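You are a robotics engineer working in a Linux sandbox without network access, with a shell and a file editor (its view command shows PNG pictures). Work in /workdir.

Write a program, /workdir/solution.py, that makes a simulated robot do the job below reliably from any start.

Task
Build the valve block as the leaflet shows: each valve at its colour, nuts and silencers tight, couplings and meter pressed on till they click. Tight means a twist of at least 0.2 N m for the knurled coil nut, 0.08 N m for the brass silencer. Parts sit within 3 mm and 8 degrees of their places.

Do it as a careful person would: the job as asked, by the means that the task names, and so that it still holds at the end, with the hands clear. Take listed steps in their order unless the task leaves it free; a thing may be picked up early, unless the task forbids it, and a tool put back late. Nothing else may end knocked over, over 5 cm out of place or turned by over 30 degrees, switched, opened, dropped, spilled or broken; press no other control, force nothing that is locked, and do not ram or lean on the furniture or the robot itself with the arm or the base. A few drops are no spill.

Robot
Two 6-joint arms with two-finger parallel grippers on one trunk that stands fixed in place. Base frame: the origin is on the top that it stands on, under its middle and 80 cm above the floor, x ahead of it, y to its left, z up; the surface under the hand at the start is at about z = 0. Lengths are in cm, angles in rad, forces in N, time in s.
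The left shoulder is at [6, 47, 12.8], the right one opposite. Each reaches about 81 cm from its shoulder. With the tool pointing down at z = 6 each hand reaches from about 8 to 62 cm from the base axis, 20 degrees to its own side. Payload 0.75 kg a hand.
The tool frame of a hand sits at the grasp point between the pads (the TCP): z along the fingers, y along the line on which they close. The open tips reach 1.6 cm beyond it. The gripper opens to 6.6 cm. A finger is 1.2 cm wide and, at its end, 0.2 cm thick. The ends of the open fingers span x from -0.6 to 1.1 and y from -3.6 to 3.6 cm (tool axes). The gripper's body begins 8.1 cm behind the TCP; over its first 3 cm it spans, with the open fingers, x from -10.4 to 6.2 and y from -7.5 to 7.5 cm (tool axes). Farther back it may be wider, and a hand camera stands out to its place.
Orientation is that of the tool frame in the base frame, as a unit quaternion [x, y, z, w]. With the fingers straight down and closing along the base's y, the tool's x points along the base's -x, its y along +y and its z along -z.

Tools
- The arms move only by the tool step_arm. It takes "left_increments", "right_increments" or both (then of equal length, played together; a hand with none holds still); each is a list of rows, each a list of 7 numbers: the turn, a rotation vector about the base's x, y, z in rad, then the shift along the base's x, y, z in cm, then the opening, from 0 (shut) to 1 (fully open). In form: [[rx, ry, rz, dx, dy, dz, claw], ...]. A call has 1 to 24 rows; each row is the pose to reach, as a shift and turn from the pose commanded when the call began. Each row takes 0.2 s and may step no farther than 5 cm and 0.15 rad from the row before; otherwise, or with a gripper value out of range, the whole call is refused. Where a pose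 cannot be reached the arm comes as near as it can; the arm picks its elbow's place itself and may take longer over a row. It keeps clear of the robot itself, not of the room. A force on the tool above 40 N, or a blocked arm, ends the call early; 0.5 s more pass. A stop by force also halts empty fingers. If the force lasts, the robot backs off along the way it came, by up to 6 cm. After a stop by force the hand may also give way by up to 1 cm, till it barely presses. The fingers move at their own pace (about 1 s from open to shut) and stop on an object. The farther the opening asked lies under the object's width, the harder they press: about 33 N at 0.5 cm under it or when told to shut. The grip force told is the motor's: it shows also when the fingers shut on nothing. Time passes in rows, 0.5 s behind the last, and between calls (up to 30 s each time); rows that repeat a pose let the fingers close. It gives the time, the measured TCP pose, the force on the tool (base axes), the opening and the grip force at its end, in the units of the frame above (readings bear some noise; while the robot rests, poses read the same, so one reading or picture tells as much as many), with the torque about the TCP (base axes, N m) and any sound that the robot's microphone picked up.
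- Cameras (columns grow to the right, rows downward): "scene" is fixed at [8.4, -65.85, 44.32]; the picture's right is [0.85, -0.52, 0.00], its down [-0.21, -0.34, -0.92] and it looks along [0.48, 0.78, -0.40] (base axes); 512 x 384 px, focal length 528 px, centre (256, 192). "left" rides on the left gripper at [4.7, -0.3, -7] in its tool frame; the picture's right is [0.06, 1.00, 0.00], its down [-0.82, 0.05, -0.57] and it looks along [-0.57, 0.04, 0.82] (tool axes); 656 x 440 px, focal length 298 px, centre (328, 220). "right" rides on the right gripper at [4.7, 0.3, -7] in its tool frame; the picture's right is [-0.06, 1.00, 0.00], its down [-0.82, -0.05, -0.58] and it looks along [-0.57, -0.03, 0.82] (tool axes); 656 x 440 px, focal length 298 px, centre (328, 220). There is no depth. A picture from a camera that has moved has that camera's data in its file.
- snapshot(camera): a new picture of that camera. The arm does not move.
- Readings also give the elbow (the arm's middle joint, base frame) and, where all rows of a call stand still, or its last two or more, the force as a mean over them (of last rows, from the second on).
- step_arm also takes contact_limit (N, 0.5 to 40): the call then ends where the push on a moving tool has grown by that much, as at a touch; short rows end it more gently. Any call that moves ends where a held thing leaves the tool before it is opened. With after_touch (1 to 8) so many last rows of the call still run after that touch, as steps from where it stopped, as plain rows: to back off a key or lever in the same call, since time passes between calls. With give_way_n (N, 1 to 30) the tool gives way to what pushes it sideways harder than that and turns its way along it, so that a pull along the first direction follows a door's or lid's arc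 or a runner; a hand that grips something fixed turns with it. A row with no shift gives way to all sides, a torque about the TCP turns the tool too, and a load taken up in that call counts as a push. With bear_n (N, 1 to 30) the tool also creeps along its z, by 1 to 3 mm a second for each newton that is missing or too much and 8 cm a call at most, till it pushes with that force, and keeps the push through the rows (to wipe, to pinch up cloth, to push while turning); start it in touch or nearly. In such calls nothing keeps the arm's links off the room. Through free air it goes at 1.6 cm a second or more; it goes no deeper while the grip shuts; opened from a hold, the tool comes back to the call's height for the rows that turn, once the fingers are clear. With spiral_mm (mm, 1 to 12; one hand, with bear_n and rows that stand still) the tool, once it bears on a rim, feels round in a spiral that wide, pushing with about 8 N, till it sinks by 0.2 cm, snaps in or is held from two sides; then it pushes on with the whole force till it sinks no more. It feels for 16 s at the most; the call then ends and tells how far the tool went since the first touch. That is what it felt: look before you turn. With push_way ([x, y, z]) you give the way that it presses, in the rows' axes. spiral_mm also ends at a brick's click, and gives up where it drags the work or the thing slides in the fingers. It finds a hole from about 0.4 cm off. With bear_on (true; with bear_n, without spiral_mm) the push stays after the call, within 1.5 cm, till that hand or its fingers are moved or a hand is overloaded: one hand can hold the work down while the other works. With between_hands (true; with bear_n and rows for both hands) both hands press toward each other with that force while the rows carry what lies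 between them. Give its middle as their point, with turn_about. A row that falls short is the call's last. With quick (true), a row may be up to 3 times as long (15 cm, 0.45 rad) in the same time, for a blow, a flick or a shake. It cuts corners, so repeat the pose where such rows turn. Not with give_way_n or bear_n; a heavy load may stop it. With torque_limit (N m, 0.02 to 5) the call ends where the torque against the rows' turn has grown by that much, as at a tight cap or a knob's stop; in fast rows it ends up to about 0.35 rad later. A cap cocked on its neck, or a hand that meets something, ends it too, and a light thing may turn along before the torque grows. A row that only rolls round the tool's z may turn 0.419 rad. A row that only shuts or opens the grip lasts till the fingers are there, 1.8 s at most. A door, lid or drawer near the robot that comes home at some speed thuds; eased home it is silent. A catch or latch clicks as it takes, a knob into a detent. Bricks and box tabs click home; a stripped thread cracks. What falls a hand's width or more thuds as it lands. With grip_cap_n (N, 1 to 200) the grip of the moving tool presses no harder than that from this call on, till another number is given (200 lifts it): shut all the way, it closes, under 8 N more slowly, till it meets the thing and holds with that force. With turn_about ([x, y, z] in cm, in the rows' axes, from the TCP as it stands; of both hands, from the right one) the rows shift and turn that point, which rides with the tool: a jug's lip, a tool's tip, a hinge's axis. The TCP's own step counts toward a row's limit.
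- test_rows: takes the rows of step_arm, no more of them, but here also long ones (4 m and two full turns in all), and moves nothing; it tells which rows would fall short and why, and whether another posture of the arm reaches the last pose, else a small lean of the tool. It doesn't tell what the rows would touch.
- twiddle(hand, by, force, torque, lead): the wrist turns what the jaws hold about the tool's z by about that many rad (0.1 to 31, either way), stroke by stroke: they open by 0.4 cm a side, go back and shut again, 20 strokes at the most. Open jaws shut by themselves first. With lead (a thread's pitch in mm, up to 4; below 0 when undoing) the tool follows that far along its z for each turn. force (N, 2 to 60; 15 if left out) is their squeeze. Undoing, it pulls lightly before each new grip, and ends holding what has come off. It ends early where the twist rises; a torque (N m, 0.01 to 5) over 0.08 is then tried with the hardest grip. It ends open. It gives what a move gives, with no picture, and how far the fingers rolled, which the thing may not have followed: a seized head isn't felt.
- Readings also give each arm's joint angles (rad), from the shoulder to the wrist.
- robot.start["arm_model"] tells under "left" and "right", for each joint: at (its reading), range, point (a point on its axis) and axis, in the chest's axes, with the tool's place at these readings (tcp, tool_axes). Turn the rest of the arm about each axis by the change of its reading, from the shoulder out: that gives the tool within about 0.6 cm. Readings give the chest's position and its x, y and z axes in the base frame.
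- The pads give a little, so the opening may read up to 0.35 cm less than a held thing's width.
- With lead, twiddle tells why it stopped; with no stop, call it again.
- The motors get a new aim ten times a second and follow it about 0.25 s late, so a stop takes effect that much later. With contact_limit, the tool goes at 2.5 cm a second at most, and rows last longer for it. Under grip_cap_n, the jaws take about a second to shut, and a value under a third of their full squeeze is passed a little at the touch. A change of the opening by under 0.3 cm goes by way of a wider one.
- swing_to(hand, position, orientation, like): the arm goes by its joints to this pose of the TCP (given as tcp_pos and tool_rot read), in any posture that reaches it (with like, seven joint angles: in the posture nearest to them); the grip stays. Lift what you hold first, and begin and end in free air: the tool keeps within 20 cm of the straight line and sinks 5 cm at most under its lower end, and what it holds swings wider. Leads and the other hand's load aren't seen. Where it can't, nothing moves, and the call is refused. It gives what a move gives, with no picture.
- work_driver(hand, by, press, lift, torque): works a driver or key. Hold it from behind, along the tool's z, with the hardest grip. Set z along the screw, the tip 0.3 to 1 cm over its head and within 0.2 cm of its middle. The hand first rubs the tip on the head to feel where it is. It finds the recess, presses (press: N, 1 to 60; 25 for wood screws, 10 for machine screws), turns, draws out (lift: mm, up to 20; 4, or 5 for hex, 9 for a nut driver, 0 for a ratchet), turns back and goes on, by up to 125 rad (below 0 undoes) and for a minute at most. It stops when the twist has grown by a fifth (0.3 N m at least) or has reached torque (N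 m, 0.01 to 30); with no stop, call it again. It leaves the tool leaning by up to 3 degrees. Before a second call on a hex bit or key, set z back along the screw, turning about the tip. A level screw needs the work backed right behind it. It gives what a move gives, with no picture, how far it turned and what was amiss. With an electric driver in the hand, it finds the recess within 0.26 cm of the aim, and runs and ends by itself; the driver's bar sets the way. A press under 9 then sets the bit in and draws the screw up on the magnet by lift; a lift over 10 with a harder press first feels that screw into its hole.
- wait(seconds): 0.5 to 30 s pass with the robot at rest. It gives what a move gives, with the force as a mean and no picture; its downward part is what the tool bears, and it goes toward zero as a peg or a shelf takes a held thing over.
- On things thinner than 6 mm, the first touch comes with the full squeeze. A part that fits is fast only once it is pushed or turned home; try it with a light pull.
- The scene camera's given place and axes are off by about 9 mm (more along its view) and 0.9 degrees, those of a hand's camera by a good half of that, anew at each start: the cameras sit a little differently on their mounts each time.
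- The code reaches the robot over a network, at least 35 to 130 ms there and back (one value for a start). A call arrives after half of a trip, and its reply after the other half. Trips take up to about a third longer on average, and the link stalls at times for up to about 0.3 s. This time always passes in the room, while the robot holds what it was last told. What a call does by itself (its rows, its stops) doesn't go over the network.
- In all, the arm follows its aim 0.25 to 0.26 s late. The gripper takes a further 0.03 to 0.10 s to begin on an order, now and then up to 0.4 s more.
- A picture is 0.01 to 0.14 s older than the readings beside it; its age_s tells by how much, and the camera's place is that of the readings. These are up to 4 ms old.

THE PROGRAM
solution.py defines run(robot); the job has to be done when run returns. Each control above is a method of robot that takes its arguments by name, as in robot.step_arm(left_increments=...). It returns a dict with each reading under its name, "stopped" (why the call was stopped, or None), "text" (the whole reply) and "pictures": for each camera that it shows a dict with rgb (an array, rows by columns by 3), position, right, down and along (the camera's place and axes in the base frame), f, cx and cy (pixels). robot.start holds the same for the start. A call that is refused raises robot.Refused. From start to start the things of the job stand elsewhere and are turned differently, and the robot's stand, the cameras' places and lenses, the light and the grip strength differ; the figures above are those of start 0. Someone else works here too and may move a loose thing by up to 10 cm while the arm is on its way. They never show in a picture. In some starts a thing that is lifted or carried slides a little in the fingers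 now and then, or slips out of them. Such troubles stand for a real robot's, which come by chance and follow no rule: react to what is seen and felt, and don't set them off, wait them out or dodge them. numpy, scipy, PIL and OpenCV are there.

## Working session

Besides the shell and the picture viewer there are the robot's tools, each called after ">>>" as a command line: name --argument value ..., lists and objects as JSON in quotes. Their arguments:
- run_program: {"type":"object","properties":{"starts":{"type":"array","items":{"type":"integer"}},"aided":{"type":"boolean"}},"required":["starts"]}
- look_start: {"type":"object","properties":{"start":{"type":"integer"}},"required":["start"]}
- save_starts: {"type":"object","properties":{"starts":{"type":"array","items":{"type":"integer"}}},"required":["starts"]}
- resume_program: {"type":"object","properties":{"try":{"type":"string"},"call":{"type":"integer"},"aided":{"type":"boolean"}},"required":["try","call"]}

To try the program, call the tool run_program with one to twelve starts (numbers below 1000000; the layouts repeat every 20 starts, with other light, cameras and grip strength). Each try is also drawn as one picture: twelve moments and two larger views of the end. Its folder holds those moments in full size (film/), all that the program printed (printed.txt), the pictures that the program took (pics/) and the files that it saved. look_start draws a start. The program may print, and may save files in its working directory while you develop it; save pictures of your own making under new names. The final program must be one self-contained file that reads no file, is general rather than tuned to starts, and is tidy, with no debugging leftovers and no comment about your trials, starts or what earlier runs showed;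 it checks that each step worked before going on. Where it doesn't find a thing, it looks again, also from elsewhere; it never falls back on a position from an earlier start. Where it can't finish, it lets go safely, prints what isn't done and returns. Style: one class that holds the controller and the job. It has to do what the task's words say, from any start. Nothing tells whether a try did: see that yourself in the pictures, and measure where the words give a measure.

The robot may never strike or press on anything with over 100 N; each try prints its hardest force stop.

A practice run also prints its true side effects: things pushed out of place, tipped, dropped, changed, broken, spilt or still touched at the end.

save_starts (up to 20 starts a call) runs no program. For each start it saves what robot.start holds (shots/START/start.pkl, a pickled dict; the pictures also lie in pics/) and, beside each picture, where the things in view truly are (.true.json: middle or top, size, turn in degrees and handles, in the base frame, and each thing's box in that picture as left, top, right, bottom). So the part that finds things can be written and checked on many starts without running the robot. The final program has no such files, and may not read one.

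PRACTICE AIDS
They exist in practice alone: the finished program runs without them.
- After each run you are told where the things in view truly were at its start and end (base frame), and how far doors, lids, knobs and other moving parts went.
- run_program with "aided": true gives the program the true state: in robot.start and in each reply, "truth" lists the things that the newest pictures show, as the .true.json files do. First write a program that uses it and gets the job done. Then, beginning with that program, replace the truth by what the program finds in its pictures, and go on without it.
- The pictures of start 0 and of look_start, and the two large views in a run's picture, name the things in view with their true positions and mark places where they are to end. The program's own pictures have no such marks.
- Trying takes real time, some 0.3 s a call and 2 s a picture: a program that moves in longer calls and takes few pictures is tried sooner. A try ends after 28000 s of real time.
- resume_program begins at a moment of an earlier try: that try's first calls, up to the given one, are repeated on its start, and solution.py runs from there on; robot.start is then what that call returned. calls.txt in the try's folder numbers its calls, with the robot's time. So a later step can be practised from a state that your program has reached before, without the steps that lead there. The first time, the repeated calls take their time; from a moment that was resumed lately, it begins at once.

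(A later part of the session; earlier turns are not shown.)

```bash
cd /workdir; ls; wc -l src/*.py; cat src/a_geo.py src/b_fit.py
```

```text
dev
pics
runs
shots
solution.py
src
start0
tools
   69 src/a_geo.py
  168 src/b_fit.py
   62 src/c_arm.py
  140 src/d_models.py
  176 src/e_find.py
  348 src/f_job.py
  240 src/g_stock.py
  318 src/h_work.py
 1521 total
"""Builds the valve block with two soft arms that are guided by their hand cameras.

Lengths are in cm. A pose is a 4x4 matrix, a twist is [turn, shift].
"""
from collections import namedtuple
from contextlib import suppress
from functools import cache
from itertools import product
from types import SimpleNamespace

import cv2
import numpy as np
from numpy.linalg import inv, norm
from scipy.spatial import ConvexHull
from scipy.spatial.transform import Rotation

DEG = np.pi / 180
UP = np.array([0.0, 0.0, 1.0])


# ---------------------------------------------------------------- geometry

def pose(turn=(0, 0, 0), shift=(0, 0, 0)):
    """A pose from a rotation (vector or matrix) and a shift."""
    result = np.eye(4)
    turn = np.array(turn, float)
    result[:3, :3] = turn if turn.ndim == 2 else cv2.Rodrigues(turn)[0]
    result[:3, 3] = shift
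    return result


def at(x=0.0, y=0.0, z=0.0, yaw=0.0):
    return pose(UP * yaw, (x, y, z))


def apply(frame, points):
    return np.asarray(points, float) @ frame[:3, :3].T + frame[:3, 3]


def twist(start, end):
    """The turn and the shift that lead from one pose to another, in their common axes."""
    turn = Rotation.from_matrix(end[:3, :3] @ start[:3, :3].T).as_rotvec()
    return np.r_[turn, end[:3, 3] - start[:3, 3]]


def moved(frame, step):
    return pose(pose(step[:3])[:3, :3] @ frame[:3, :3], frame[:3, 3] + step[3:])


def raised(frame, height):
    return at(z=height) @ frame


def tilt_of(frame):
    return np.arccos(np.clip(frame[2, 2], -1, 1))


def yaw_of(frame):
    return np.arctan2(frame[1, 0] - frame[0, 1], frame[0, 0] + frame[1, 1])


def wrapped(angle):
    return (angle + np.pi) % (2 * np.pi) - np.pi


def pointing(place, yaw=0.0, pitch=0.0, roll=0.0):
    """A tool pose with the fingers down; a positive pitch points them away from the camera."""
    turn = Rotation.from_euler("ZYX", [yaw, -pitch, roll])
    return pose(turn.as_matrix() @ np.diag([-1.0, 1.0, -1.0]), place)


# ---------------------------------------------------------------- outlines in pictures

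# A model is a list of convex shapes. A body shows its outline and hides what is behind it,
# a face shows its rim from the front. The tint is what a shape has more of than its surroundings.
Shape = namedtuple("Shape", "points tint weight planes")
TINTS = {"any": (0, 0, 0), "red": (1, -.7, -.3), "yellow": (.5, .5, -1), "blue": (-1, 0, 1),
         "green": (-.8, 1, -.2), "brass": (.7, .3, -1), "dark": (-.4, -.4, -.4), "light": (.4, .4, .4)}


def body(*layers, tint="any", weight=1.0):
    points = np.vstack(layers)
    return Shape(points, tint, weight, np.unique(ConvexHull(points).equations.round(5), axis=0))


def face(points, tint="any", weight=1.0):
    return Shape(np.array(points, float), tint, weight, None)


def ring(radius, z, x=0.0, y=0.0, corners=28):
    angle = np.arange(corners) * 2 * np.pi / corners
    return np.c_[x + radius * np.cos(angle), y + radius * np.sin(angle), np.full(corners, z)]


def rectangle(x0, x1, y0, y1, z):
    return np.array([[x0, y0, z], [x1, y0, z], [x1, y1, z], [x0, y1, z]], float)


def placed(model, frame, weight=1.0):
    result = []
    for shape in model:
        planes = None if shape.planes is None else shape.planes @ inv(frame)
        result.append(Shape(apply(frame, shape.points), shape.tint, shape.weight * weight, planes))
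    return result


def project(view, points):
    return points[..., :2] / np.maximum(points[..., 2:], 0.3) * view.focal + view.centre


def silhouette(view, model, frame, grow=0):
    """The pixels that a model covers; frame is its pose in the camera's axes."""
    mask = np.zeros(view.image.shape[:2], np.uint8)
    for shape in model:
        points = apply(frame, shape.points)
        if points[:, 2].max() > 1:
            cv2.fillConvexPoly(mask, cv2.convexHull(project(view, points).round().astype(np.int32)), 1)
    return cv2.dilate(mask, np.ones((2 * grow + 1,) * 2)) > 0


def behind(planes, eye, points):
    """Which points a convex body hides from the eye."""
    start = planes[:, :3] @ eye + planes[:, 3] - 0.02
    rate = (points - eye) @ planes[:, :3].T + 1e-12
    enter = np.where(rate < 0, -start / rate, 0).max(1)
    leave = np.where(rate > 0, -start / rate, 1).min(1)
    return (enter < leave) & (enter < 0.993)


def outline(view, model, frame, hidden=None):
    """Points on a model's visible edges, with their normals in the picture, tints and weights."""
    eye = inv(frame)[:3, 3]
    rows = [np.zeros((0, 10))]
    for index, shape in enumerate(model):
        corners = shape.points
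        seen = apply(frame, corners)
        if shape.weight == 0 or seen[:, 2].min() < 1:
            continue
        if shape.planes is None:
            normal = np.cross(corners[1] - corners[0], corners[2] - corners[1])
            if normal @ (eye - corners[0]) < 0.15 * norm(normal) * norm(eye - corners[0]):
                continue
        pixels = project(view, seen)
        first = cv2.convexHull(pixels.astype(np.float32), returnPoints=False).ravel()
        second = np.roll(first, -1)
        lengths = norm(pixels[second] - pixels[first], axis=1)
        ends = np.r_[0, np.cumsum(lengths)]
        along = np.arange(1.5, ends[-1], max(3, ends[-1] / 250))
        side = np.searchsorted(ends, along) - 1
        a, b = first[side], second[side]
        share = (along - ends[side]) / lengths[side]
        share = share * seen[a, 2] / (share * seen[a, 2] + (1 - share) * seen[b, 2])
        points = corners[a] + share[:, None] * (corners[b] - corners[a])
        normals = (pixels[b] - pixels[a])[:, ::-1] * [1, -1] / lengths[side, None]
        normals *= np.sign(np.sum(normals * (pixels[a] - pixels.mean(0)), 1))[:, None]
        rows.append(np.c_[points, normals, np.tile([*TINTS[shape.tint], shape.weight, index], (len(a), 1))])
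    rows = np.vstack(rows)
    pixels = project(view, apply(frame, rows[:, :3])).round().astype(int)
    inside = np.all((pixels > 3) & (pixels < np.array(view.image.shape[1::-1]) - 4), 1)
    if hidden is not None:
        inside[inside] = ~hidden[pixels[inside, 1], pixels[inside, 0]]
    rows = rows[inside]
    for index, shape in enumerate(model):
        if shape.planes is not None:
            rows = rows[~behind(shape.planes, eye, rows[:, :3]) | (rows[:, 9] == index)]
    return SimpleNamespace(points=rows[:, :3], normals=rows[:, 3:5], tints=rows[:, 5:8],
                           weights=rows[:, 8], shapes=rows[:, 9].astype(int))


def edge_strength(drops, tints):
    """How well the drops in colour from inside to outside suit each edge's tint."""
    return np.where(tints.any(1)[:, None], np.einsum("nsc,nc->ns", drops, tints),
                    0.6 * np.sqrt(np.einsum("nsc,nsc->ns", drops, drops)))


def nearest_edges(view, pixels, normals, tints, reach):
    """How far along each normal the best edge lies, and how strong it is."""
    steps = np.arange(-reach - 1, reach + 1.01, 0.5)
    profile = 0
    for aside in (-1, 0, 1):
        grid = pixels[:, None] + steps[:, None] * normals[:, None] + aside * (normals[:, ::-1] * [1, -1])[:, None]
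        profile = profile + cv2.remap(view.image, grid.astype(np.float32), None, cv2.INTER_LINEAR,
                                      borderMode=cv2.BORDER_REPLICATE) / 3
    drop, steps = profile[:, :-2] - profile[:, 2:], steps[1:-1]
    strength = edge_strength(drop, tints)
    middle = strength[:, 1:-1]
    merit = np.where((middle >= strength[:, 2:]) & (middle > strength[:, :-2]),
                     middle * np.exp(-0.8 * (steps[1:-1] / reach) ** 2), -1)
    best, every = merit.argmax(1) + 1, np.arange(len(pixels))
    before, peak, after = (strength[every, best + k] for k in (-1, 0, 1))
    shift = np.clip(0.5 * (before - after) / np.minimum(before - 2 * peak + after, -1e-6), -0.5, 0.5)
    return steps[best] + 0.5 * shift, np.where(merit.max(1) > 0, peak, 0)


def fit(sights, model, guess, spread, reaches=(10, 6, 4, 3, 2), start=None, axes=np.eye(4)):
    """Moves a model till its edges lie on those of the pictures.

    A sight is (view, pose of the guess's parent frame in the camera, mask of hidden pixels).
    The spread says how far the pose may lie from the guess, as a twist in axes that ride with the model.
    """
    frame = guess if start is None else start
    scaled = np.kron(np.eye(2), axes[:3, :3].T)
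    scaled[3:, :3] = axes[:3, :3].T @ np.cross(np.eye(3), axes[:3, 3]).T
    scaled /= np.array(spread)[:, None]
    prior = scaled.T @ scaled
    result = SimpleNamespace(pose=frame, score=0.0, count=0, information=prior, edges=[])
    for reach in reaches:
        found = []
        for view, parent, hidden in sights:
            edges = outline(view, model, parent @ frame, hidden)
            if len(edges.points):
                pixels = project(view, apply(parent @ frame, edges.points))
                shift, strength = nearest_edges(view, pixels, edges.normals, edges.tints, reach)
                edges.goal = np.sum(pixels * edges.normals, 1) + shift
                edges.sharp = np.clip((strength - 1.5) / 5, 0, 1)
                found.append((view, parent, edges))
        if not found:
            return result
        for step in range(4):
            information, pull = prior.copy(), prior @ twist(np.eye(4), inv(frame) @ guess)
            for view, parent, edges in found:
                seen = apply(parent @ frame, edges.points)
                edges.miss = edges.goal - np.sum(project(view, seen) * edges.normals, 1)
                slope = np.c_[edges.normals, -np.sum(edges.normals * seen[:, :2], 1) / seen[:, 2]]
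                slope = slope * view.focal / seen[:, 2:] @ (parent @ frame)[:3, :3]
                slope = np.c_[np.cross(edges.points, slope), slope]
                trust = edges.weights * edges.sharp / (1 + (edges.miss / max(0.6, reach / (1.5 + step))) ** 2) ** 2
                information += slope.T @ (slope * trust[:, None])
                pull += slope.T @ (trust * edges.miss)
            change = np.linalg.solve(information, pull)
            frame = frame @ pose(change[:3], change[3:])
    result.edges = [edges for _, _, edges in found]
    weights = np.concatenate([edges.weights for edges in result.edges])
    hits = np.concatenate([edges.sharp / (1 + (edges.miss / 1.1) ** 4) for edges in result.edges])
    result.pose, result.information, result.count = frame, information, weights.sum()
    result.score = weights @ hits / (weights.sum() + 5)
    return result
```

```bash
cd /workdir; cat src/c_arm.py src/d_models.py
```

```text
# ---------------------------------------------------------------- arm kinematics

JOINTS = [0, 1, 3, 4, 5, 6]
WRIST = np.array([0.0, 0.0, -20.0])   # in tool axes
REACH, EASY_REACH = 60.1, 58.8   # from the shoulder to the wrist, with the elbow still a little bent


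def arm_of(start, name):
    """The joint axes of an arm, from the robot's own description."""
    model = start["arm_model"][name]
    chest = pose(Rotation.from_matrix(np.transpose(start["chest axes"])).as_matrix(), start["chest position"])
    axes = np.array(model["axis"], float)[JOINTS] @ chest[:3, :3].T
    tool = pose(Rotation.from_matrix(np.transpose(model["tool_axes"])).as_matrix(), model["tcp"])
    return SimpleNamespace(home=np.array(model["at"])[JOINTS], limits=np.array(model["range"])[JOINTS],
                           axes=axes / norm(axes, axis=1)[:, None], tool=chest @ tool,
                           points=apply(chest, np.array(model["point"])[JOINTS]))


def forward(arm, angles):
    """The tool's pose and the twist of the tool for each radian of each joint."""
    frame, axes, points = np.eye(4), [], []
    for axis, point, angle in zip(arm.axes, arm.points, angles - arm.home):
        axes.append(frame[:3, :3] @ axis)
        points.append(apply(frame, point))
        turn = cv2.Rodrigues(axis * angle)[0]
        frame = frame @ pose(turn, point - turn @ point)
    frame = frame @ arm.tool
    return frame, np.c_[axes, np.cross(axes, frame[:3, 3] - points)].T


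def inverse(arm, frame, angles):
    """The joint angles for a pose, nearest to the given ones; None where there are none."""
    for _ in range(40):
        now, jacobian = forward(arm, angles)
        error = twist(now, frame)
        if np.abs(error).max() < 1e-4:
            return angles
        step = np.linalg.lstsq(jacobian, error, rcond=None)[0]
        angles = angles + step * min(1, 0.5 / np.abs(step).max())
    return None


def wrist_offset(arm, tool):
    return apply(tool, WRIST) - arm.points[1]


def stretch(arm, tool):
    return norm(wrist_offset(arm, tool))


def posture(arm, tool):
    """The joint angles for a pose with the elbow up; None where it is out of reach."""
    wrist, home = wrist_offset(arm, tool), wrist_offset(arm, arm.tool)
    if norm(wrist) > REACH:
        return None
    seed = arm.home.copy()
    seed[0] += np.arctan2(np.cross(home, wrist)[2], home[:2] @ wrist[:2]) * arm.axes[0, 2]
    turned, jacobian = forward(arm, seed)
    seed[5] += twist(turned, tool)[:3] @ jacobian[:3, 5]
    return inverse(arm, tool, seed)


# ---------------------------------------------------------------- the things of the job

TIPS, PADS = 1.55, 1.0   # where the fingers end and where they hold, along the tool's z
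FULL_OPENING = 6.6


def corners_of(model):
    return np.vstack([shape.points for shape in model])


def box(x0, x1, y0, y1, z0, z1, **looks):
    return body(rectangle(x0, x1, y0, y1, z0), rectangle(x0, x1, y0, y1, z1), **looks)


def cylinder(radius, z0, z1, x=0.0, y=0.0, corners=28, **looks):
    return body(ring(radius, z0, x, y, corners), ring(radius, z1, x, y, corners), **looks)


def bore(radius, height, x=0.0, tint="dark"):
    """Both mouths of a hole that runs through a part."""
    return [face(ring(radius, height, x), tint), face(ring(radius, 0, x)[::-1], tint)]


def fingers(width):
    """The two fingers in tool axes."""
    wedge = [[0.89, -0.01, 1.53], [-0.1, -0.01, 1.53], [0.89, 0.16, 1.53], [-0.1, 0.16, 1.53],
             [-2.53, 0.68, -5.07], [2.57, 0.68, -5.07], [2.18, 3.17, -5.07], [-0.73, 3.17, -5.07]]
    knuckle = [ring(0.8, y, 2.27, -4.97, 12)[:, [0, 2, 1]] for y in (0.4, 2.9)]
    root = [[x, y, z] for x, z in ((2.6, -5), (-2.4, -4.6), (2.6, -6), (-2.4, -7)) for y in (0.6, 3.6)]
    return [body((np.array(points) + [0, width / 2, 0]) * [1, side, 1], tint="dark", weight=weight)
            for side in (-1, 1) for points, weight in ((wedge, 1), (np.vstack(knuckle), 0), (root, 0))]


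def solid(model, extra=np.zeros((0, 3))):
    """The bodies of a model, merged for measuring gaps."""
    bodies = [shape for shape in model if shape.planes is not None]
    return SimpleNamespace(points=np.vstack([corners_of(bodies), extra]), planes=np.vstack([shape.planes for shape in bodies]),
                           firsts=np.cumsum([0] + [len(shape.planes) for shape in bodies[:-1]]))


@cache
def gripper(width):
    """Fingers, camera and housing as a solid in tool axes."""
    model = fingers(width)
    edges = [np.linspace(wedge.points[:4], wedge.points[[5, 4, 6, 7]], 10).reshape(-1, 3) for wedge in model[::3]]
    edges += [np.linspace((x, -7.5, -8.1), (x, 7.5, -8.1), 8) for x in (-10.4, 6.2)]
    camera = placed([box(-2.1, 2.1, -2.1, 2.1, -2.3, 0)], pose((0, -35 * DEG, 0), (4.7, 0, -7)))
    return solid(model + camera + [box(-10.4, 6.2, -7.5, 7.5, -11.1, -8.1)], np.vstack(edges))


def gap(moving, frame, fixed):
    """About how far a solid at this pose is from another; below zero where they overlap."""
    def distance(points, other):
        return np.maximum.reduceat(other.planes[:, :3] @ points.T + other.planes[:, 3:], other.firsts).min()

    return min(distance(apply(frame, moving.points), fixed), distance(apply(inv(frame), fixed.points), moving))


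def plate(height, tint):
    """The shape that gaskets and valves share; x points to the dowel hole."""
    corners = [(1.7, 1.25), (-1.7, 1.25), (-1.7, -1.25), (1.7, -1.25)]
    rim = np.vstack([ring(0.35, 0, x, y, 16)[np.arange(4 * k, 4 * k + 5) % 16] for k, (x, y) in enumerate(corners)])
    return [body(rim, rim + UP * height, tint=tint), *bore(0.425, height), *bore(0.27, height, 1.36)]


def valve(tint):
    button = body(*(ring(0.4, x, 0.9)[:, ::-1] for x in (-2.05, -2.3)), tint="dark", weight=0.3)
    return plate(2.6, tint) + [button]


def kind_of(name, hue, model, width, tips, steady, torque=0.0, pitch=0.0, **marks):
    """A kind of part.

    The finger tips hold it at `tips` above its foot. Let go at a tilt of up to `steady` degrees, it drops
    back on its foot. A threaded part has the torque that makes it tight and the pitch of its thread.
    """
    corners = corners_of(model)
    marks = {"round": True, "keyed": False, "clicks": False, "spins": (0,), **marks}
    return SimpleNamespace(name=name, hue=hue, model=model, width=width, tips=tips, steady=steady * DEG, torque=torque,
                           pitch=pitch, corners=corners, middle=UP * corners[:, 2].max() / 2, solid=solid(model),
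                           painted=corners_of([shape for shape in model if shape.tint == hue] or model), **marks)


COLOUR_PLACES = {"blue": 6.0, "red": -6.0, "yellow": 0.0}
GASKET = kind_of("gasket", "green", plate(0.6, "green"), 3.2, -0.15, 50, round=False, keyed=True)
VALVES = {tint: kind_of(tint + " valve", tint, valve(tint), 3.2, 0.9, 35, round=False, keyed=True) for tint in COLOUR_PLACES}
COIL = kind_of("coil", "grey", [cylinder(1.49, 0.03, 2.57, tint="dark"), face(ring(1.47, 2.58), weight=0.3),
                                face(ring(1.47, 0.02)[::-1], weight=0.3), *bore(0.425, 2.58)], 3.0, 0.9, 42)
NUT = kind_of("nut", "grey", [cylinder(1.28, 0.48, 1.44, weight=0.5), cylinder(0.83, 0, 0.48, weight=0.5),
                              face(ring(1.265, 1.45)), face(ring(1.27, 0.48)[::-1], weight=0.3),
                              face(ring(0.83, 0)[::-1], weight=0.5), *bore(0.425, 1.45, tint="any")],
              2.6, 0.45, 42, torque=0.2, pitch=0.125)
COUPLING = kind_of("coupling", "blue", [cylinder(0.79, 1.5, 2.57, tint="blue"), cylinder(0.75, 0, 1.5, weight=0.2),
                                        *bore(0.29, 2.58)], 1.55, 1.0, 20, clicks=True)
SILENCER = kind_of("silencer", "brass", [body(ring(0.83, 0.9), ring(0.635, 2.8), ring(0.54, 2.95), tint="brass"),
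                                         cylinder(0.93, 0, 0.9, corners=6, tint="brass"),
                                         face(ring(0.93, 0.9, corners=6), weight=0.3)],
                   1.6, 1.2, 22, torque=0.08, pitch=0.09, spins=(0, 20, 40))
METER = kind_of("meter", "grey", [cylinder(1.98, 1.4, 3.28, tint="dark"), cylinder(0.95, 0, 1.4, tint="brass", weight=0.5),
                                  face(ring(1.83, 3.29), "light", 2)], 3.95, 1.7, 15, keyed=True, clicks=True)

# The leaflet's steps in their order: the kind, the place of its foot, and the top of the peg that it goes over.
STUD_TOP, NIPPLE_TOP, PORT_TOP = 7.02, 1.42, 0.81
Seat = namedtuple("Seat", "kind place peg")
SEATS = [*(Seat(GASKET, (0, y, 0), STUD_TOP) for y in COLOUR_PLACES.values()),
         *(Seat(VALVES[tint], (0, y, 0.6), STUD_TOP) for tint, y in COLOUR_PLACES.items()),
         *(Seat(COIL, (0, y, 3.2), STUD_TOP) for y in COLOUR_PLACES.values()),
         *(Seat(NUT, (0, y, 5.8), STUD_TOP) for y in COLOUR_PLACES.values()),
         *(Seat(COUPLING, (-4.6, y, 0.3), NIPPLE_TOP) for y in COLOUR_PLACES.values()),
         *(Seat(SILENCER, (x, -11.8, 0), PORT_TOP) for x in (1.1, -4.1)),
         Seat(METER, (-1.5, 11.8, 0.3), NIPPLE_TOP)]

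# What parts may rest on, as x0, x1, y0, y1 and the height of the top.
BLOCK, RACK = (-5.98, 2.98, -13.94, 13.94, 0), (9.8, 14.4, 9.5, 29.5, -1.5)
MAT, BOARD, TABLE = (-10.5, 15.5, -30, 30, -2.2), (-11.2, 32, -70, 41, -3.1), (-99, 99, -99, 99, -4.5)
MARK_X = -2.8


def outside(surface, points):
    x, y = np.transpose(points)[:2]
    return np.max([surface[0] - x, x - surface[1], surface[2] - y, y - surface[3]], 0)


def manifold():
    """The base of the valve block. Its frame, on the top face at the middle stud, is the job's frame."""
    model = [box(*BLOCK, -2.12, weight=0.05), face(rectangle(*BLOCK), weight=0.2)]
    for tint, y in COLOUR_PLACES.items():
        model += [face(rectangle(MARK_X - 0.25, MARK_X + 0.25, y - 1.5, y + 1.5, 0.01), tint),
                  face(rectangle(-1.93, -0.39, y - 2.1, y + 2.1, -6.01)[:, ::-1], tint),
                  body(ring(0.39, 0, 0, y), ring(0.39, STUD_TOP - 0.1, 0, y), ring(0.29, STUD_TOP, 0, y), weight=0.5),
                  cylinder(0.24, 0, 1.16, 1.4, y, weight=0.5)]
    for kind, (x, y, _), peg in SEATS:
        if kind.clicks:
            model += [cylinder(0.69, 0, 0.3, x, y, 6, tint="brass"),
                      body(ring(0.32, 0.3, x, y), ring(0.32, 1.21, x, y), ring(0.21, peg, x, y), tint="brass")]
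        elif kind is SILENCER:
            model.append(cylinder(0.385, 0, peg, x, y, tint="brass"))
    return model
```

```bash
cd /workdir; cat src/e_find.py src/f_job.py
```

```text
# ---------------------------------------------------------------- finding things

def colour_map(image, tint):
    """How surely each pixel has a colour, from 0 to 1."""
    red, green, blue = np.moveaxis(image / (image.sum(2, keepdims=True) + 30), 2, 0)
    excess = {"red": (red - green - 0.15) / 0.1, "yellow": (np.minimum(red, green) - blue - 0.14) / 0.1,
              "blue": (blue - red - 0.1) / 0.1, "green": (green - red - 0.08) / 0.08}
    return excess[tint].clip(0, 1)


def find_manifold(view, camera, model):
    """Fits the manifold wherever a red, a yellow and a blue patch lie in a row, as its marks do."""
    patches = {}
    for tint in COLOUR_PLACES:
        pixels = (colour_map(view.image, tint) > 0.4) & ~view.hidden
        _, _, sizes, middles = cv2.connectedComponentsWithStats(pixels.astype(np.uint8))
        patches[tint] = middles[(sizes[:, 4] > 20) & (sizes[:, 4] < 2500)]
    guesses = []
    for ends in ((red, blue) for red in patches["red"] for blue in patches["blue"]):
        rays = np.c_[(ends - view.centre) / view.focal, np.ones(2)] @ camera[:3, :3].T
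        rays /= -rays[:, 2:]
        row = rays[1] - rays[0]
        middle = camera[:3, 3] + rays.mean(0) * (COLOUR_PLACES["blue"] - COLOUR_PLACES["red"]) / norm(row)
        gaps = norm(patches["yellow"] - project(view, apply(inv(camera), middle)), axis=1)
        if -2 < middle[2] < 10 and np.any(gaps < 0.12 * norm(ends[1] - ends[0])):
            marks = at(*middle, np.arctan2(row[1], row[0]) - np.pi / 2)
            guesses += [marks @ pose((0, lean, 0)) @ offset
                        for offset in (at(-MARK_X), at(6, 0, 1.1)) for lean in (0, -4 * DEG, 4 * DEG)]
    for guess in guesses:
        found = fit([(view, inv(camera), view.hidden)], model, guess, [0.1] * 3 + [3] * 3, (14, 8, 4, 2))
        if found.score > 0.75 and found.count > 200:
            return found.pose
    return None


HUES = {"grey": (0, 0, 0.075), "green": (-0.21, 0.147, 0.16), "red": (0.45, 0.027, 0.25),
        "yellow": (0.092, 0.343, 0.15), "blue": (-0.17, -0.23, 0.22), "brass": (0.15, 0.17, 0.09),
        "bench": (0.058, 0.072, 0.075)}


def in_sight(view, points):
    """The pixels of those points that a view shows."""
    seen = apply(inv(view.camera), points)
    pixels = project(view, seen).round().astype(int)
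    pixels = pixels[(seen[:, 2] > 1) & np.all((pixels >= 0) & (pixels < view.image.shape[1::-1]), 1)]
    return pixels[~view.hidden[pixels[:, 1], pixels[:, 0]]]


def colours_at(view, points):
    columns, rows = in_sight(view, points).T
    return view.image[rows, columns]


def likeness(view, hue, pixels):
    """How surely these pixels have a hue, from 0 to 1."""
    colours = cv2.remap(view.image, pixels.astype(np.float32), None, cv2.INTER_LINEAR) / view.hand.white
    shares = -np.diff(colours, axis=2) / (colours.sum(2, keepdims=True) + 15)
    return np.clip(2.2 * (1 - np.hypot(*(shares[..., k] - HUES[hue][k] for k in (0, 1))) / HUES[hue][2]), 0, 1)


def spots(views, kind, scene, middle, size):
    """The places on the bench where the views show a patch of a kind's hue and size, best first."""
    cell, sums, corners = 0.2, 0, kind.painted
    level = MAT[4] - 0.3 + (corners[:, 2].max() + corners[:, 2].mean()) / 2
    x, y = np.meshgrid(*(np.arange(-side / 2, side / 2, cell) for side in size), indexing="ij")
    grid = np.dstack([x + middle[0], y + middle[1], np.full(x.shape, level)]).astype(np.float32)
    for view in views:
        known = [shape for shape in scene if kind.hue in ("grey", shape.tint)]
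        clear = ~(view.hidden | silhouette(view, known, inv(view.camera), 4))
        seen = cv2.transform(grid, inv(view.camera)[:3])
        pixels = project(view, seen).astype(np.float32)
        weight = cv2.remap(clear.astype(np.float32), pixels, None, cv2.INTER_NEAREST) / np.sum(seen ** 2, 2) ** 3
        sums = sums + np.array([likeness(view, kind.hue, pixels) * weight, weight])
    share = sums[0] / np.maximum(sums[1], 1e-20)
    radius = norm(corners[:, :2], axis=1).max() / cell
    response = cv2.GaussianBlur(share, (0, 0), 0.6 * radius) - cv2.GaussianBlur(share, (0, 0), 1.5 * radius)
    peaks = (response == cv2.dilate(response, np.ones((2 * int(radius) + 1,) * 2))) & (response > 0.22)
    return grid[peaks][np.argsort(-response[peaks])].astype(float)


def attitudes(kind):
    """The turns in which a kind may lie: first the likely ones, then the rest."""
    def turned(count, *tilts):
        return [at(yaw=yaw) @ pose(np.array(tilt) * DEG) for tilt in tilts for yaw in np.arange(count) * 2 * np.pi / count]

    if not kind.round:
        return turned(24, (0, 0, 0)), turned(20, (90, 0, 0), (-90, 0, 0), (0, 90, 0), (0, -90, 0))
    standing = [at(yaw=yaw * DEG) for yaw in kind.spins]
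    return standing, turned(8, (0, 22, 0)) + turned(20, (0, 50, 0), (0, 90, 0)) + turned(1, (0, 180, 0))


def foot_of(kind, frame):
    return apply(frame, kind.corners)[:, 2].min()


def rested(view, kind, frame, level):
    """Slides a part along the line of sight till it rests on a level."""
    ray = apply(frame, kind.middle) - view.camera[:3, 3]
    return at(*ray * (level - foot_of(kind, frame)) / ray[2]) @ frame


def snapped(view, kind, frame, span):
    """Shifts a part across the picture, by up to span, to where it meets the most edges; gives their share too."""
    seen = inv(view.camera) @ frame
    edges = outline(view, kind.model, seen, view.hidden)
    if len(edges.points) < 12:
        return 0.0, frame
    scale = view.focal / apply(seen, kind.middle)[2]
    shifts = np.mgrid[-span:span:11j, -span:span:11j].reshape(2, -1).T
    pixels = project(view, apply(seen, edges.points[::2]))[:, None] + shifts * scale
    inner, outer = (cv2.remap(view.image, (pixels + side * edges.normals[::2, None]).astype(np.float32), None,
                              cv2.INTER_LINEAR, borderMode=cv2.BORDER_REPLICATE) for side in (-1.5, 1.5))
    strength = edge_strength(inner - outer, edges.tints[::2]).clip(0)
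    shares = edges.weights[::2] @ (strength / (strength + 12)) / edges.weights[::2].sum()
    return shares.max(), at(*view.camera[:3, :2] @ shifts[shares.argmax()]) @ frame


def merit_of(view, kind, found):
    """Rates a fit by its edges, and by the kind's hue lying inside its outline and not round it."""
    seen = inv(view.camera) @ found.pose
    scale = view.focal / apply(seen, kind.middle)[2]
    steps = np.arange(-36, 37) * scale / 10
    pixels = (np.dstack(np.meshgrid(steps, steps)) + project(view, apply(seen, kind.middle))).astype(np.float32)
    patch = SimpleNamespace(image=pixels, focal=view.focal * 10 / scale, centre=(view.centre - pixels[0, 0]) * 10 / scale)
    clear = cv2.remap((~view.hidden).astype(np.float32), pixels, None, cv2.INTER_NEAREST)
    hue = likeness(view, kind.hue, pixels) * clear
    inside = silhouette(patch, [face(kind.painted)], seen)
    around = silhouette(patch, kind.model, seen, 5) & ~silhouette(patch, kind.model, seen, 1)
    filled = hue[inside].sum() / (clear[inside].sum() + 1)
    spilt = hue[around].sum() / (hue[inside].sum() + 1)
    return found.score * min(1, 0.2 + filled) / (1 + 5 * spilt)


def fit_resting(view, kind, guess, level, reaches):
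    """Fits a part that rests on a level."""
    guess = rested(view, kind, guess, level)
    found = fit([(view, inv(view.camera), view.hidden)], kind.model, guess, [0.06, 0.06, 0.2, 0.3, 0.3, 0.006],
                reaches, axes=pose(guess[:3, :3].T, kind.middle))
    found.level, found.merit = level, merit_of(view, kind, found)
    return found


def identify(view, kind, spot, levels, thorough=True):
    """The best fit of a kind at a spot. Other attitudes are tried where the upright one leaves doubt."""
    reach = round(view.focal / norm(spot - view.camera[:3, 3]) * 0.15) + 2
    patch = at(z=-(kind.painted[:, 2].max() + kind.painted[:, 2].min()) / 2)

    def best_of(guesses, span, keep):
        starts = [(*snapped(view, kind, rested(view, kind, guess, level), span), level) for guess, level in guesses]
        starts = sorted(starts, key=lambda start: -start[0])[:keep]
        fits = sorted((fit_resting(view, kind, guess, level, (reach, 3)) for _, guess, level in starts),
                      key=lambda found: -found.merit)
        return max((fit_resting(view, kind, found.pose, found.level, (3, 2)) for found in fits[:3]),
                   key=lambda found: found.merit)

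    def polished(best):
        for _ in range(3):
            middle = at(*apply(best.pose, kind.middle))
            nudges = [pose(step * 13 * DEG) for step in np.r_[np.eye(3), -np.eye(3), np.zeros((1, 3))]]
            other = best_of([(middle @ nudge @ inv(middle) @ best.pose, level) for nudge in nudges for level in levels], 0.3, 5)
            if other.merit < best.merit + 0.02:
                break
            best = other
        return best

    likely, unlikely = ([(at(*spot) @ turn @ patch, level) for turn in turns for level in levels] for turns in attitudes(kind))
    best = best_of(likely, 0.45, 6)
    if thorough and best.merit < 0.85:
        best = polished(best)
    if thorough and best.merit < 0.7:
        other = polished(best_of(unlikely, 0.6, 12))
        if other.merit > best.merit + 0.04:
            best = other
    return best


# ---------------------------------------------------------------- the controller and the job

PLAY = np.array([0.3, 1.5, 0.5, 0.4, 0.45, 0.4]) * DEG   # command that a joint's friction takes up when it turns back
CLEAR = 8.8   # the height at which the hand and its load pass over everything
STANDOFF = 5.5   # how far the hand stays back for a close look at a part
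STROKE = 2.85   # how far the wrist rolls to either side to turn a threaded part

# Where the hands look at the bench from: x, y to the hand's own side, and the pitch in degrees.
SURVEYS = [[(20, 28, 0), (31, 32, 0), (41, 30, 12), (38, 12, 15), (29, 10, 0), (19, 9, 0)],
           [(14, 20, -12), (24, 44, 0), (36, 42, 10), (34, 22, 0), (33, 4, 22), (24, 3, 0), (15, 8, -10)]]
# How the hands look at the manifold to calibrate: yaw, pitch and roll in degrees, and the distance.
CALIBRATION = [(0, 0, 0, 24), (0, 28, 0, 23), (0, 10, -25, 26), (-55, 0, 0, 23), (-100, 28, 0, 28),
               (-25, 15, 0, 27), (20, 15, -10, 25), (-75, 15, 0, 26)]


class Setback(Exception):
    """A step didn't work out, so the part has to be looked for again."""


class ValveBlockJob:
    """Calibrates both arms on the manifold, then fetches, fits and checks one part after the other."""

    def __init__(self, robot):
        self.robot = robot
        self.reply = robot.start
        self.base = np.eye(4)   # the robot's base in the manifold's frame
        self.bench = np.eye(4)   # the mat and what is round it, in the robot's base frame
        self.scene = manifold()   # with the parts that are on it
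        self.seats = list(SEATS)   # those that are still to be filled
        self.loose = []   # the parts on the bench, in the robot's base frame
        self.ruled_out = []   # the places on the bench that have proved to be no part or no free spot
        self.clicked = False
        self.hands = [self.new_hand("left", 1), self.new_hand("right", -1)]

    def new_hand(self, name, side):
        start = self.robot.start
        arm = arm_of(start, name)
        tool = self.read_pose(name)
        angles = inverse(arm, tool, arm.home)
        mount = inv(tool) @ self.camera_pose(start["pictures"][name])
        return SimpleNamespace(name=name, side=side, arm=arm, angles=angles, aim=angles, slack=np.zeros(6),
                               opening=FULL_OPENING, mount=mount, camera=mount, white=np.ones(3), errors=np.zeros(12),
                               sightings=[], held=None, parked=False)

    # ------------------------------------------------------------ readings

    def read_pose(self, name):
        return pose(Rotation.from_quat(self.reply[name + "_tool_rot"]).as_matrix(), self.reply[name + "_tcp_pos"])

    @staticmethod
    def camera_pose(picture):
        axes = np.transpose([picture["right"], picture["down"], picture["along"]])
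        return pose(Rotation.from_matrix(axes).as_matrix(), picture["position"])

    def width(self, hand):
        return self.reply[hand.name + "_grip_width"]

    def twisting(self, hand):
        """The torque about the vertical against a hand that screws something down."""
        return self.reply[hand.name + "_moment"][2]

    def note_pose(self, hand, tool, near):
        angles = inverse(hand.arm, tool, near)
        angles = near if angles is None else angles
        hand.slack = (hand.slack - (angles - hand.angles)).clip(-PLAY / 2, PLAY / 2)
        hand.angles = angles

    def tool(self, hand, angles=None):
        """Where the hand truly is, in the manifold's frame."""
        angles = hand.angles if angles is None else angles
        return self.base @ forward(hand.arm, angles + hand.errors[:6])[0] @ pose(hand.errors[6:9], hand.errors[9:])

    def angles_for(self, hand, tool):
        """The readings at which the hand has this pose, or None if it can't take it."""
        angles = posture(hand.arm, inv(self.base) @ tool @ inv(pose(hand.errors[6:9], hand.errors[9:])))
        if angles is None:
            return None
        angles = wrapped(angles - hand.errors[:6])
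        return angles if np.all(np.abs(angles - hand.arm.limits.mean(1)) < np.ptp(hand.arm.limits, 1) / 2 - 0.06) else None

    # ------------------------------------------------------------ moving

    def step(self, hand, rows, **options):
        """Plays twists of the commanded pose; tells whether all of them ran."""
        rows = [[*map(float, row), hand.opening / FULL_OPENING] for row in rows]
        self.reply = self.robot.step_arm(**{hand.name + "_increments": rows}, **options)
        self.note_pose(hand, self.read_pose(hand.name), np.array(self.reply[hand.name + "_joint angles"])[JOINTS])
        self.clicked |= "snap" in str(self.reply.get("heard"))
        ran = not self.reply["stopped"] and "out of reach" not in self.reply["text"]
        if not ran:
            hand.aim, hand.slack = hand.angles, np.zeros(6)
        if hand.held and ("left the tool" in str(self.reply["stopped"]) or self.width(hand) < hand.held.width - 0.8):
            hand.held, self.loose = None, []
            raise Setback("it slipped out of the fingers")
        return ran

    def play(self, hand, aims, **options):
        """Commands these joint angles row by row; tells whether all rows ran."""
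        for first in range(0, len(aims), 24):
            part = aims[first:first + 24]
            start = forward(hand.arm, hand.aim)[0]
            hand.slack, hand.aim = hand.slack + part[-1] - hand.aim, part[-1]
            if not self.step(hand, [twist(start, forward(hand.arm, aim)[0]) for aim in part], **options):
                return False
        return True

    def rows_to(self, hand, start, end, pace):
        """Eases from one set of joint angles to another, by at most pace cm a row."""
        span = twist(forward(hand.arm, start)[0], forward(hand.arm, end)[0])
        turn = max(norm(span[:3]), np.abs(end - start).max())
        count = int(np.ceil(max(norm(span[3:]) / pace, turn / min(0.125, 0.05 * pace), 0.3) * 1.1 + 0.6))
        while True:
            shares = np.cumsum(np.minimum(np.minimum(np.arange(1, count + 1), np.arange(count, 0, -1)), 2.5))
            aims = [start + (end - start) * share / shares[-1] for share in shares]
            frames = [forward(hand.arm, aim)[0] for aim in [start] + aims]
            steps = np.array([twist(a, b) for a, b in zip(frames, frames[1:])])
            if norm(steps[:, :3], axis=1).max() < 0.14 and norm(steps[:, 3:], axis=1).max() < 4.7:
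                return aims
            count += 1

    def move(self, hand, *goals, pace=4.0, **options):
        """Moves through joint readings; a joint that turns back first takes up its play."""
        aims, lead, slack = [], hand.aim - hand.angles, hand.slack
        for start, goal in zip([hand.angles, *goals], goals):
            needed = np.where(np.abs(goal - start) > 0.04 * DEG, np.sign(goal - start) * 0.45 * PLAY, slack)
            lead, slack = lead + needed - slack, needed
            aims += self.rows_to(hand, start + lead, goal + lead, pace)
        return self.play(hand, aims, **options)

    @staticmethod
    def shouldered(hand, angles, height):
        """These angles, with the hand lifted by the shoulder alone, which doesn't make it sway."""
        return angles + np.eye(6)[1] * height / forward(hand.arm, angles)[1][5, 1]

    def reading_for(self, hand, tool):
        angles = self.angles_for(hand, tool)
        if angles is None:
            raise Setback("the hand can't take the pose")
        return angles

    def settle(self, hand, tool, across=0.15, along=0.15, tries=4):
        """Corrects the hand's pose till it is near enough; tells whether it got there."""
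        goal = self.reading_for(hand, tool)
        for left in range(tries, -1, -1):
            error = twist(self.tool(hand), tool)
            if norm(error[3:5]) < across and abs(error[5]) < along and norm(error[:3]) < 1.2 * DEG:
                return True
            change = goal - hand.angles
            if not left or not self.move(hand, hand.angles + np.where(np.abs(change) > 0.1 * DEG, 0.8 * change, 0)):
                return False

    def drawn_in(self, hand, tool):
        """The nearest pose toward the shoulder that the hand takes with ease."""
        for _ in range(60):
            wrist = self.base[:3, :3] @ wrist_offset(hand.arm, inv(self.base) @ tool)
            if norm(wrist) < EASY_REACH:
                break
            tool = at(*-0.3 * wrist[:2] / norm(wrist[:2])) @ tool
        return tool

    @staticmethod
    def lowest(hand, tool):
        points = gripper(FULL_OPENING).points
        if hand.held:
            points = np.vstack([points, apply(hand.held.pose, hand.held.kind.corners)])
        return apply(tool, points)[:, 2].min()

    def overhead(self, hand, tool):
        return self.drawn_in(hand, raised(tool, max(0, CLEAR - self.lowest(hand, tool))))

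    def lift(self, hand, height):
        """Takes the hand straight up."""
        tool, steps = self.tool(hand), np.linspace(0, height, int(height / 2.5) + 2)[1:]
        goals = [self.angles_for(hand, raised(tool, step)) for step in steps if step > 1.2]
        self.move(hand, self.shouldered(hand, hand.angles, 1.0), *(goal for goal in goals if goal is not None), pace=2)

    def travel(self, hand, tool):
        """Goes up, across and down to a pose, with the other hand out of the way."""
        for other in self.hands:
            if other is not hand and not other.parked:
                self.park(other)
        hand.parked = False
        self.cross_to(hand, tool)

    def cross_to(self, hand, tool):
        now, goals = self.tool(hand), [self.reading_for(hand, tool)]
        span = twist(now, tool)
        if norm(span[3:5]) > 2 or norm(span[:3]) > 20 * DEG:
            up, over = (self.reading_for(hand, self.overhead(hand, end)) for end in (now, tool))
            halfway = (up + over) / 2
            sag = CLEAR - self.lowest(hand, self.tool(hand, halfway))
            goals = [up, *([self.shouldered(hand, halfway, sag + 0.5)] if sag > 0.5 else []), over, *goals]
        distinct = [goal for goal, after in zip(goals, goals[1:]) if min(norm(goal - after), norm(goal - hand.angles)) > 0.01]
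        if not self.move(hand, *distinct, goals[-1]):
            raise Setback("the arm was stopped on its way")

    def park(self, hand):
        self.cross_to(hand, self.base @ pointing((22, 38 * hand.side, 25)))
        hand.parked = True

    def set_fingers(self, hand, opening, rows=1):
        hand.opening = min(opening, FULL_OPENING)
        self.step(hand, np.zeros((rows, 6)))

    def bear(self, hand, force, rows=np.zeros((8, 6)), **options):
        """Pushes the hand along its fingers with a force."""
        self.step(hand, rows, bear_n=force, **options)
        hand.aim, hand.slack = hand.angles, np.zeros(6)

    def roll(self, hand, to, pace, **options):
        """Turns the last joint alone to a reading, by pace rad a row; tells whether it got there."""
        change = np.eye(6)[5] * (to - hand.aim[5])
        shares = np.linspace(0, 1, int(abs(change[5]) / pace) + 2)[1:]
        return self.play(hand, [hand.aim + share * change for share in shares], **options)

    # ------------------------------------------------------------ seeing

    def look(self, hand):
        """A picture of the hand's camera, taken at rest."""
        for _ in range(4):
            before = forward(hand.arm, hand.angles)[0]
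            picture = self.robot.snapshot(camera=hand.name)["pictures"][hand.name]
            tool = self.camera_pose(picture) @ inv(hand.mount)
            self.note_pose(hand, tool, hand.angles)
            if norm(tool[:3, 3] - before[:3, 3]) < 0.13:
                break
        view = SimpleNamespace(image=cv2.GaussianBlur(picture["rgb"].astype(np.float32), (0, 0), 0.7),
                               focal=picture["f"], centre=np.array([picture["cx"], picture["cy"]]) - 0.5,
                               hand=hand, angles=hand.angles, width=self.width(hand), greys=np.zeros((0, 3)))
        self.frame_view(view)
        return view

    def frame_view(self, view):
        view.tool = self.tool(view.hand, view.angles)
        view.camera = view.tool @ view.hand.camera
        view.hidden = silhouette(view, fingers(view.width), inv(view.hand.camera), 4)

    def calibrate_camera(self, hand, views):
        """Finds the camera's true place on the hand from the fingers, which alone stay sharp in a mean of views."""
        mean = SimpleNamespace(**{**vars(views[0]), "image": np.mean([view.image for view in views], 0)})
        fits = [fit([(mean, inv(hand.mount), None)], fingers(mean.width), np.eye(4), [0.5 * DEG] * 3 + [0.4] * 3,
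                    (30, 15, 8, 4, 2), at(x, 0, z)) for x in (-0.6, 0, 0.6) for z in (-0.8, 0, 0.8)]
        hand.camera = inv(max(fits, key=lambda found: found.score).pose) @ hand.mount

    def calibrate_arms(self):
        """Fits the base's place and each arm's errors to all sightings of the manifold."""
        spread = np.r_[0.15 * DEG, 0.15 * DEG, 1, 30, 30, 30, np.tile([2 * DEG] * 6 + [0.3 * DEG] * 3 + [0.06] * 3, 2)]
        noise = np.array([0.25 * DEG] * 3 + [0.08] * 3)
        for tolerance in (100, 30, 8, 4, 4):
            level = np.r_[np.cross(UP, self.base[:3, 2])[:2], np.zeros(4)]
            information = np.diag(spread ** -2.0)
            pull = -information @ np.r_[level, self.hands[0].errors, self.hands[1].errors]
            for index, hand in enumerate(self.hands):
                for angles, seen in hand.sightings:
                    tool = self.tool(hand, angles)
                    slope = np.zeros((6, 30))
                    slope[:, :6] = np.eye(6)
                    slope[3:, :3] = np.cross(np.eye(3), tool[:3, 3]).T
                    joints = np.kron(np.eye(2), self.base[:3, :3]) @ forward(hand.arm, angles + hand.errors[:6])[1]
                    slope[:, 6 + 12 * index:18 + 12 * index] = np.c_[joints, np.kron(np.eye(2), tool[:3, :3])]
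                    slope, miss = slope / noise[:, None], twist(tool, seen) / noise
                    trust = 1 / (1 + (norm(miss) / tolerance) ** 2)
                    information += trust * slope.T @ slope
                    pull += trust * slope.T @ miss
            change = np.linalg.solve(information, pull)
            self.base = pose(change[:3], change[3:6]) @ self.base
            for hand, errors in zip(self.hands, change[6:].reshape(2, 12)):
                hand.errors = hand.errors + errors

    def sight_manifold(self, view, search=False):
        """Corrects a view's pose by the manifold in it; tells whether that could be seen."""
        block = None
        if view.hand.sightings:
            found = fit([(view, inv(view.camera), view.hidden)], self.scene, np.eye(4), [1 * DEG] * 3 + [0.5] * 3,
                        (12, 6, 3, 2))
            if found.score > 0.55 and found.count > 120:
                block = found.pose
        if block is None and search:
            block = find_manifold(view, inv(self.base) @ view.camera, self.scene)
            if block is not None:
                if not any(hand.sightings for hand in self.hands):
                    self.base = inv(at(*block[:3, 3], yaw_of(block)))
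                    self.frame_view(view)
                block = self.base @ block
        if block is None:
            return False
        view.tool, view.camera = inv(block) @ view.tool, inv(block) @ view.camera
        return True

    def follow_manifold(self, view, search=False):
        """Shifts the job's frame to where a view shows the manifold, which stands loose on the mat."""
        expected = view.tool
        if not self.sight_manifold(view, search):
            return False
        turn = twist(expected, view.tool)[2]
        self.base = at(*view.tool[:3, 3], turn) @ at(*-expected[:3, 3]) @ self.base
        return True

    def survey(self, hand, stations):
        views = []
        for x, y, pitch in stations:
            self.travel(hand, self.drawn_in(hand, self.base @ pointing((x, y * hand.side, 23), 0, pitch * DEG)))
            views.append(self.look(hand))
        return views

    def view_of(self, hand, point, yaw, pitch, roll, distance):
        """A picture with a point in its middle; the angles are in degrees and mirrored for the right hand."""
        tool = pointing((0, 0, 0), yaw * hand.side * DEG, pitch * DEG, roll * hand.side * DEG)
        tool = at(*point - apply(tool, np.array([4.7, 0, -7]) + np.array([-0.2, 0, 0.98]) * distance)) @ tool
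        self.travel(hand, self.overhead(hand, raised(tool, max(0, 13.5 - tool[2, 3]))))
        return self.look(hand)

    def add_sighting(self, view):
        self.frame_view(view)
        if self.sight_manifold(view, search=True):
            view.hand.sightings.append((view.angles, view.tool))
            self.calibrate_arms()
            view.greys = colours_at(view, [(x, y, 0) for x in (-5.5, -3.5, -1.5, 2.4) for y in (-9, -3, 3, 9)])

    def calibrate(self):
        """Finds the manifold, and by it the errors of the arms and cameras. Gives the views that it took."""
        views = []
        for stations in SURVEYS:
            for hand in self.hands:
                fresh = self.survey(hand, stations)
                views += fresh
                self.calibrate_camera(hand, [view for view in views if view.hand is hand])
                for view in fresh[::-1]:
                    self.add_sighting(view)
            if any(hand.sightings for hand in self.hands):
                break
        else:
            raise Setback("the manifold isn't in sight")
        for hand in self.hands[::-1]:
            enough = len(hand.sightings) + 5
            for stance in CALIBRATION:
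                if len(hand.sightings) < enough:
                    views.append(self.view_of(hand, (-2, 0, 0), *stance))
                    self.add_sighting(views[-1])
            if len(hand.sightings) < 3:
                raise Setback(f"the {hand.name} camera doesn't show the manifold")
            greys = np.vstack([view.greys for view in views if view.hand is hand])
            greys = greys[greys.max(1) < 235]
            hand.white = np.median(greys / greys.mean(1, keepdims=True), 0)
        self.bench = inv(self.base)
        return views
```

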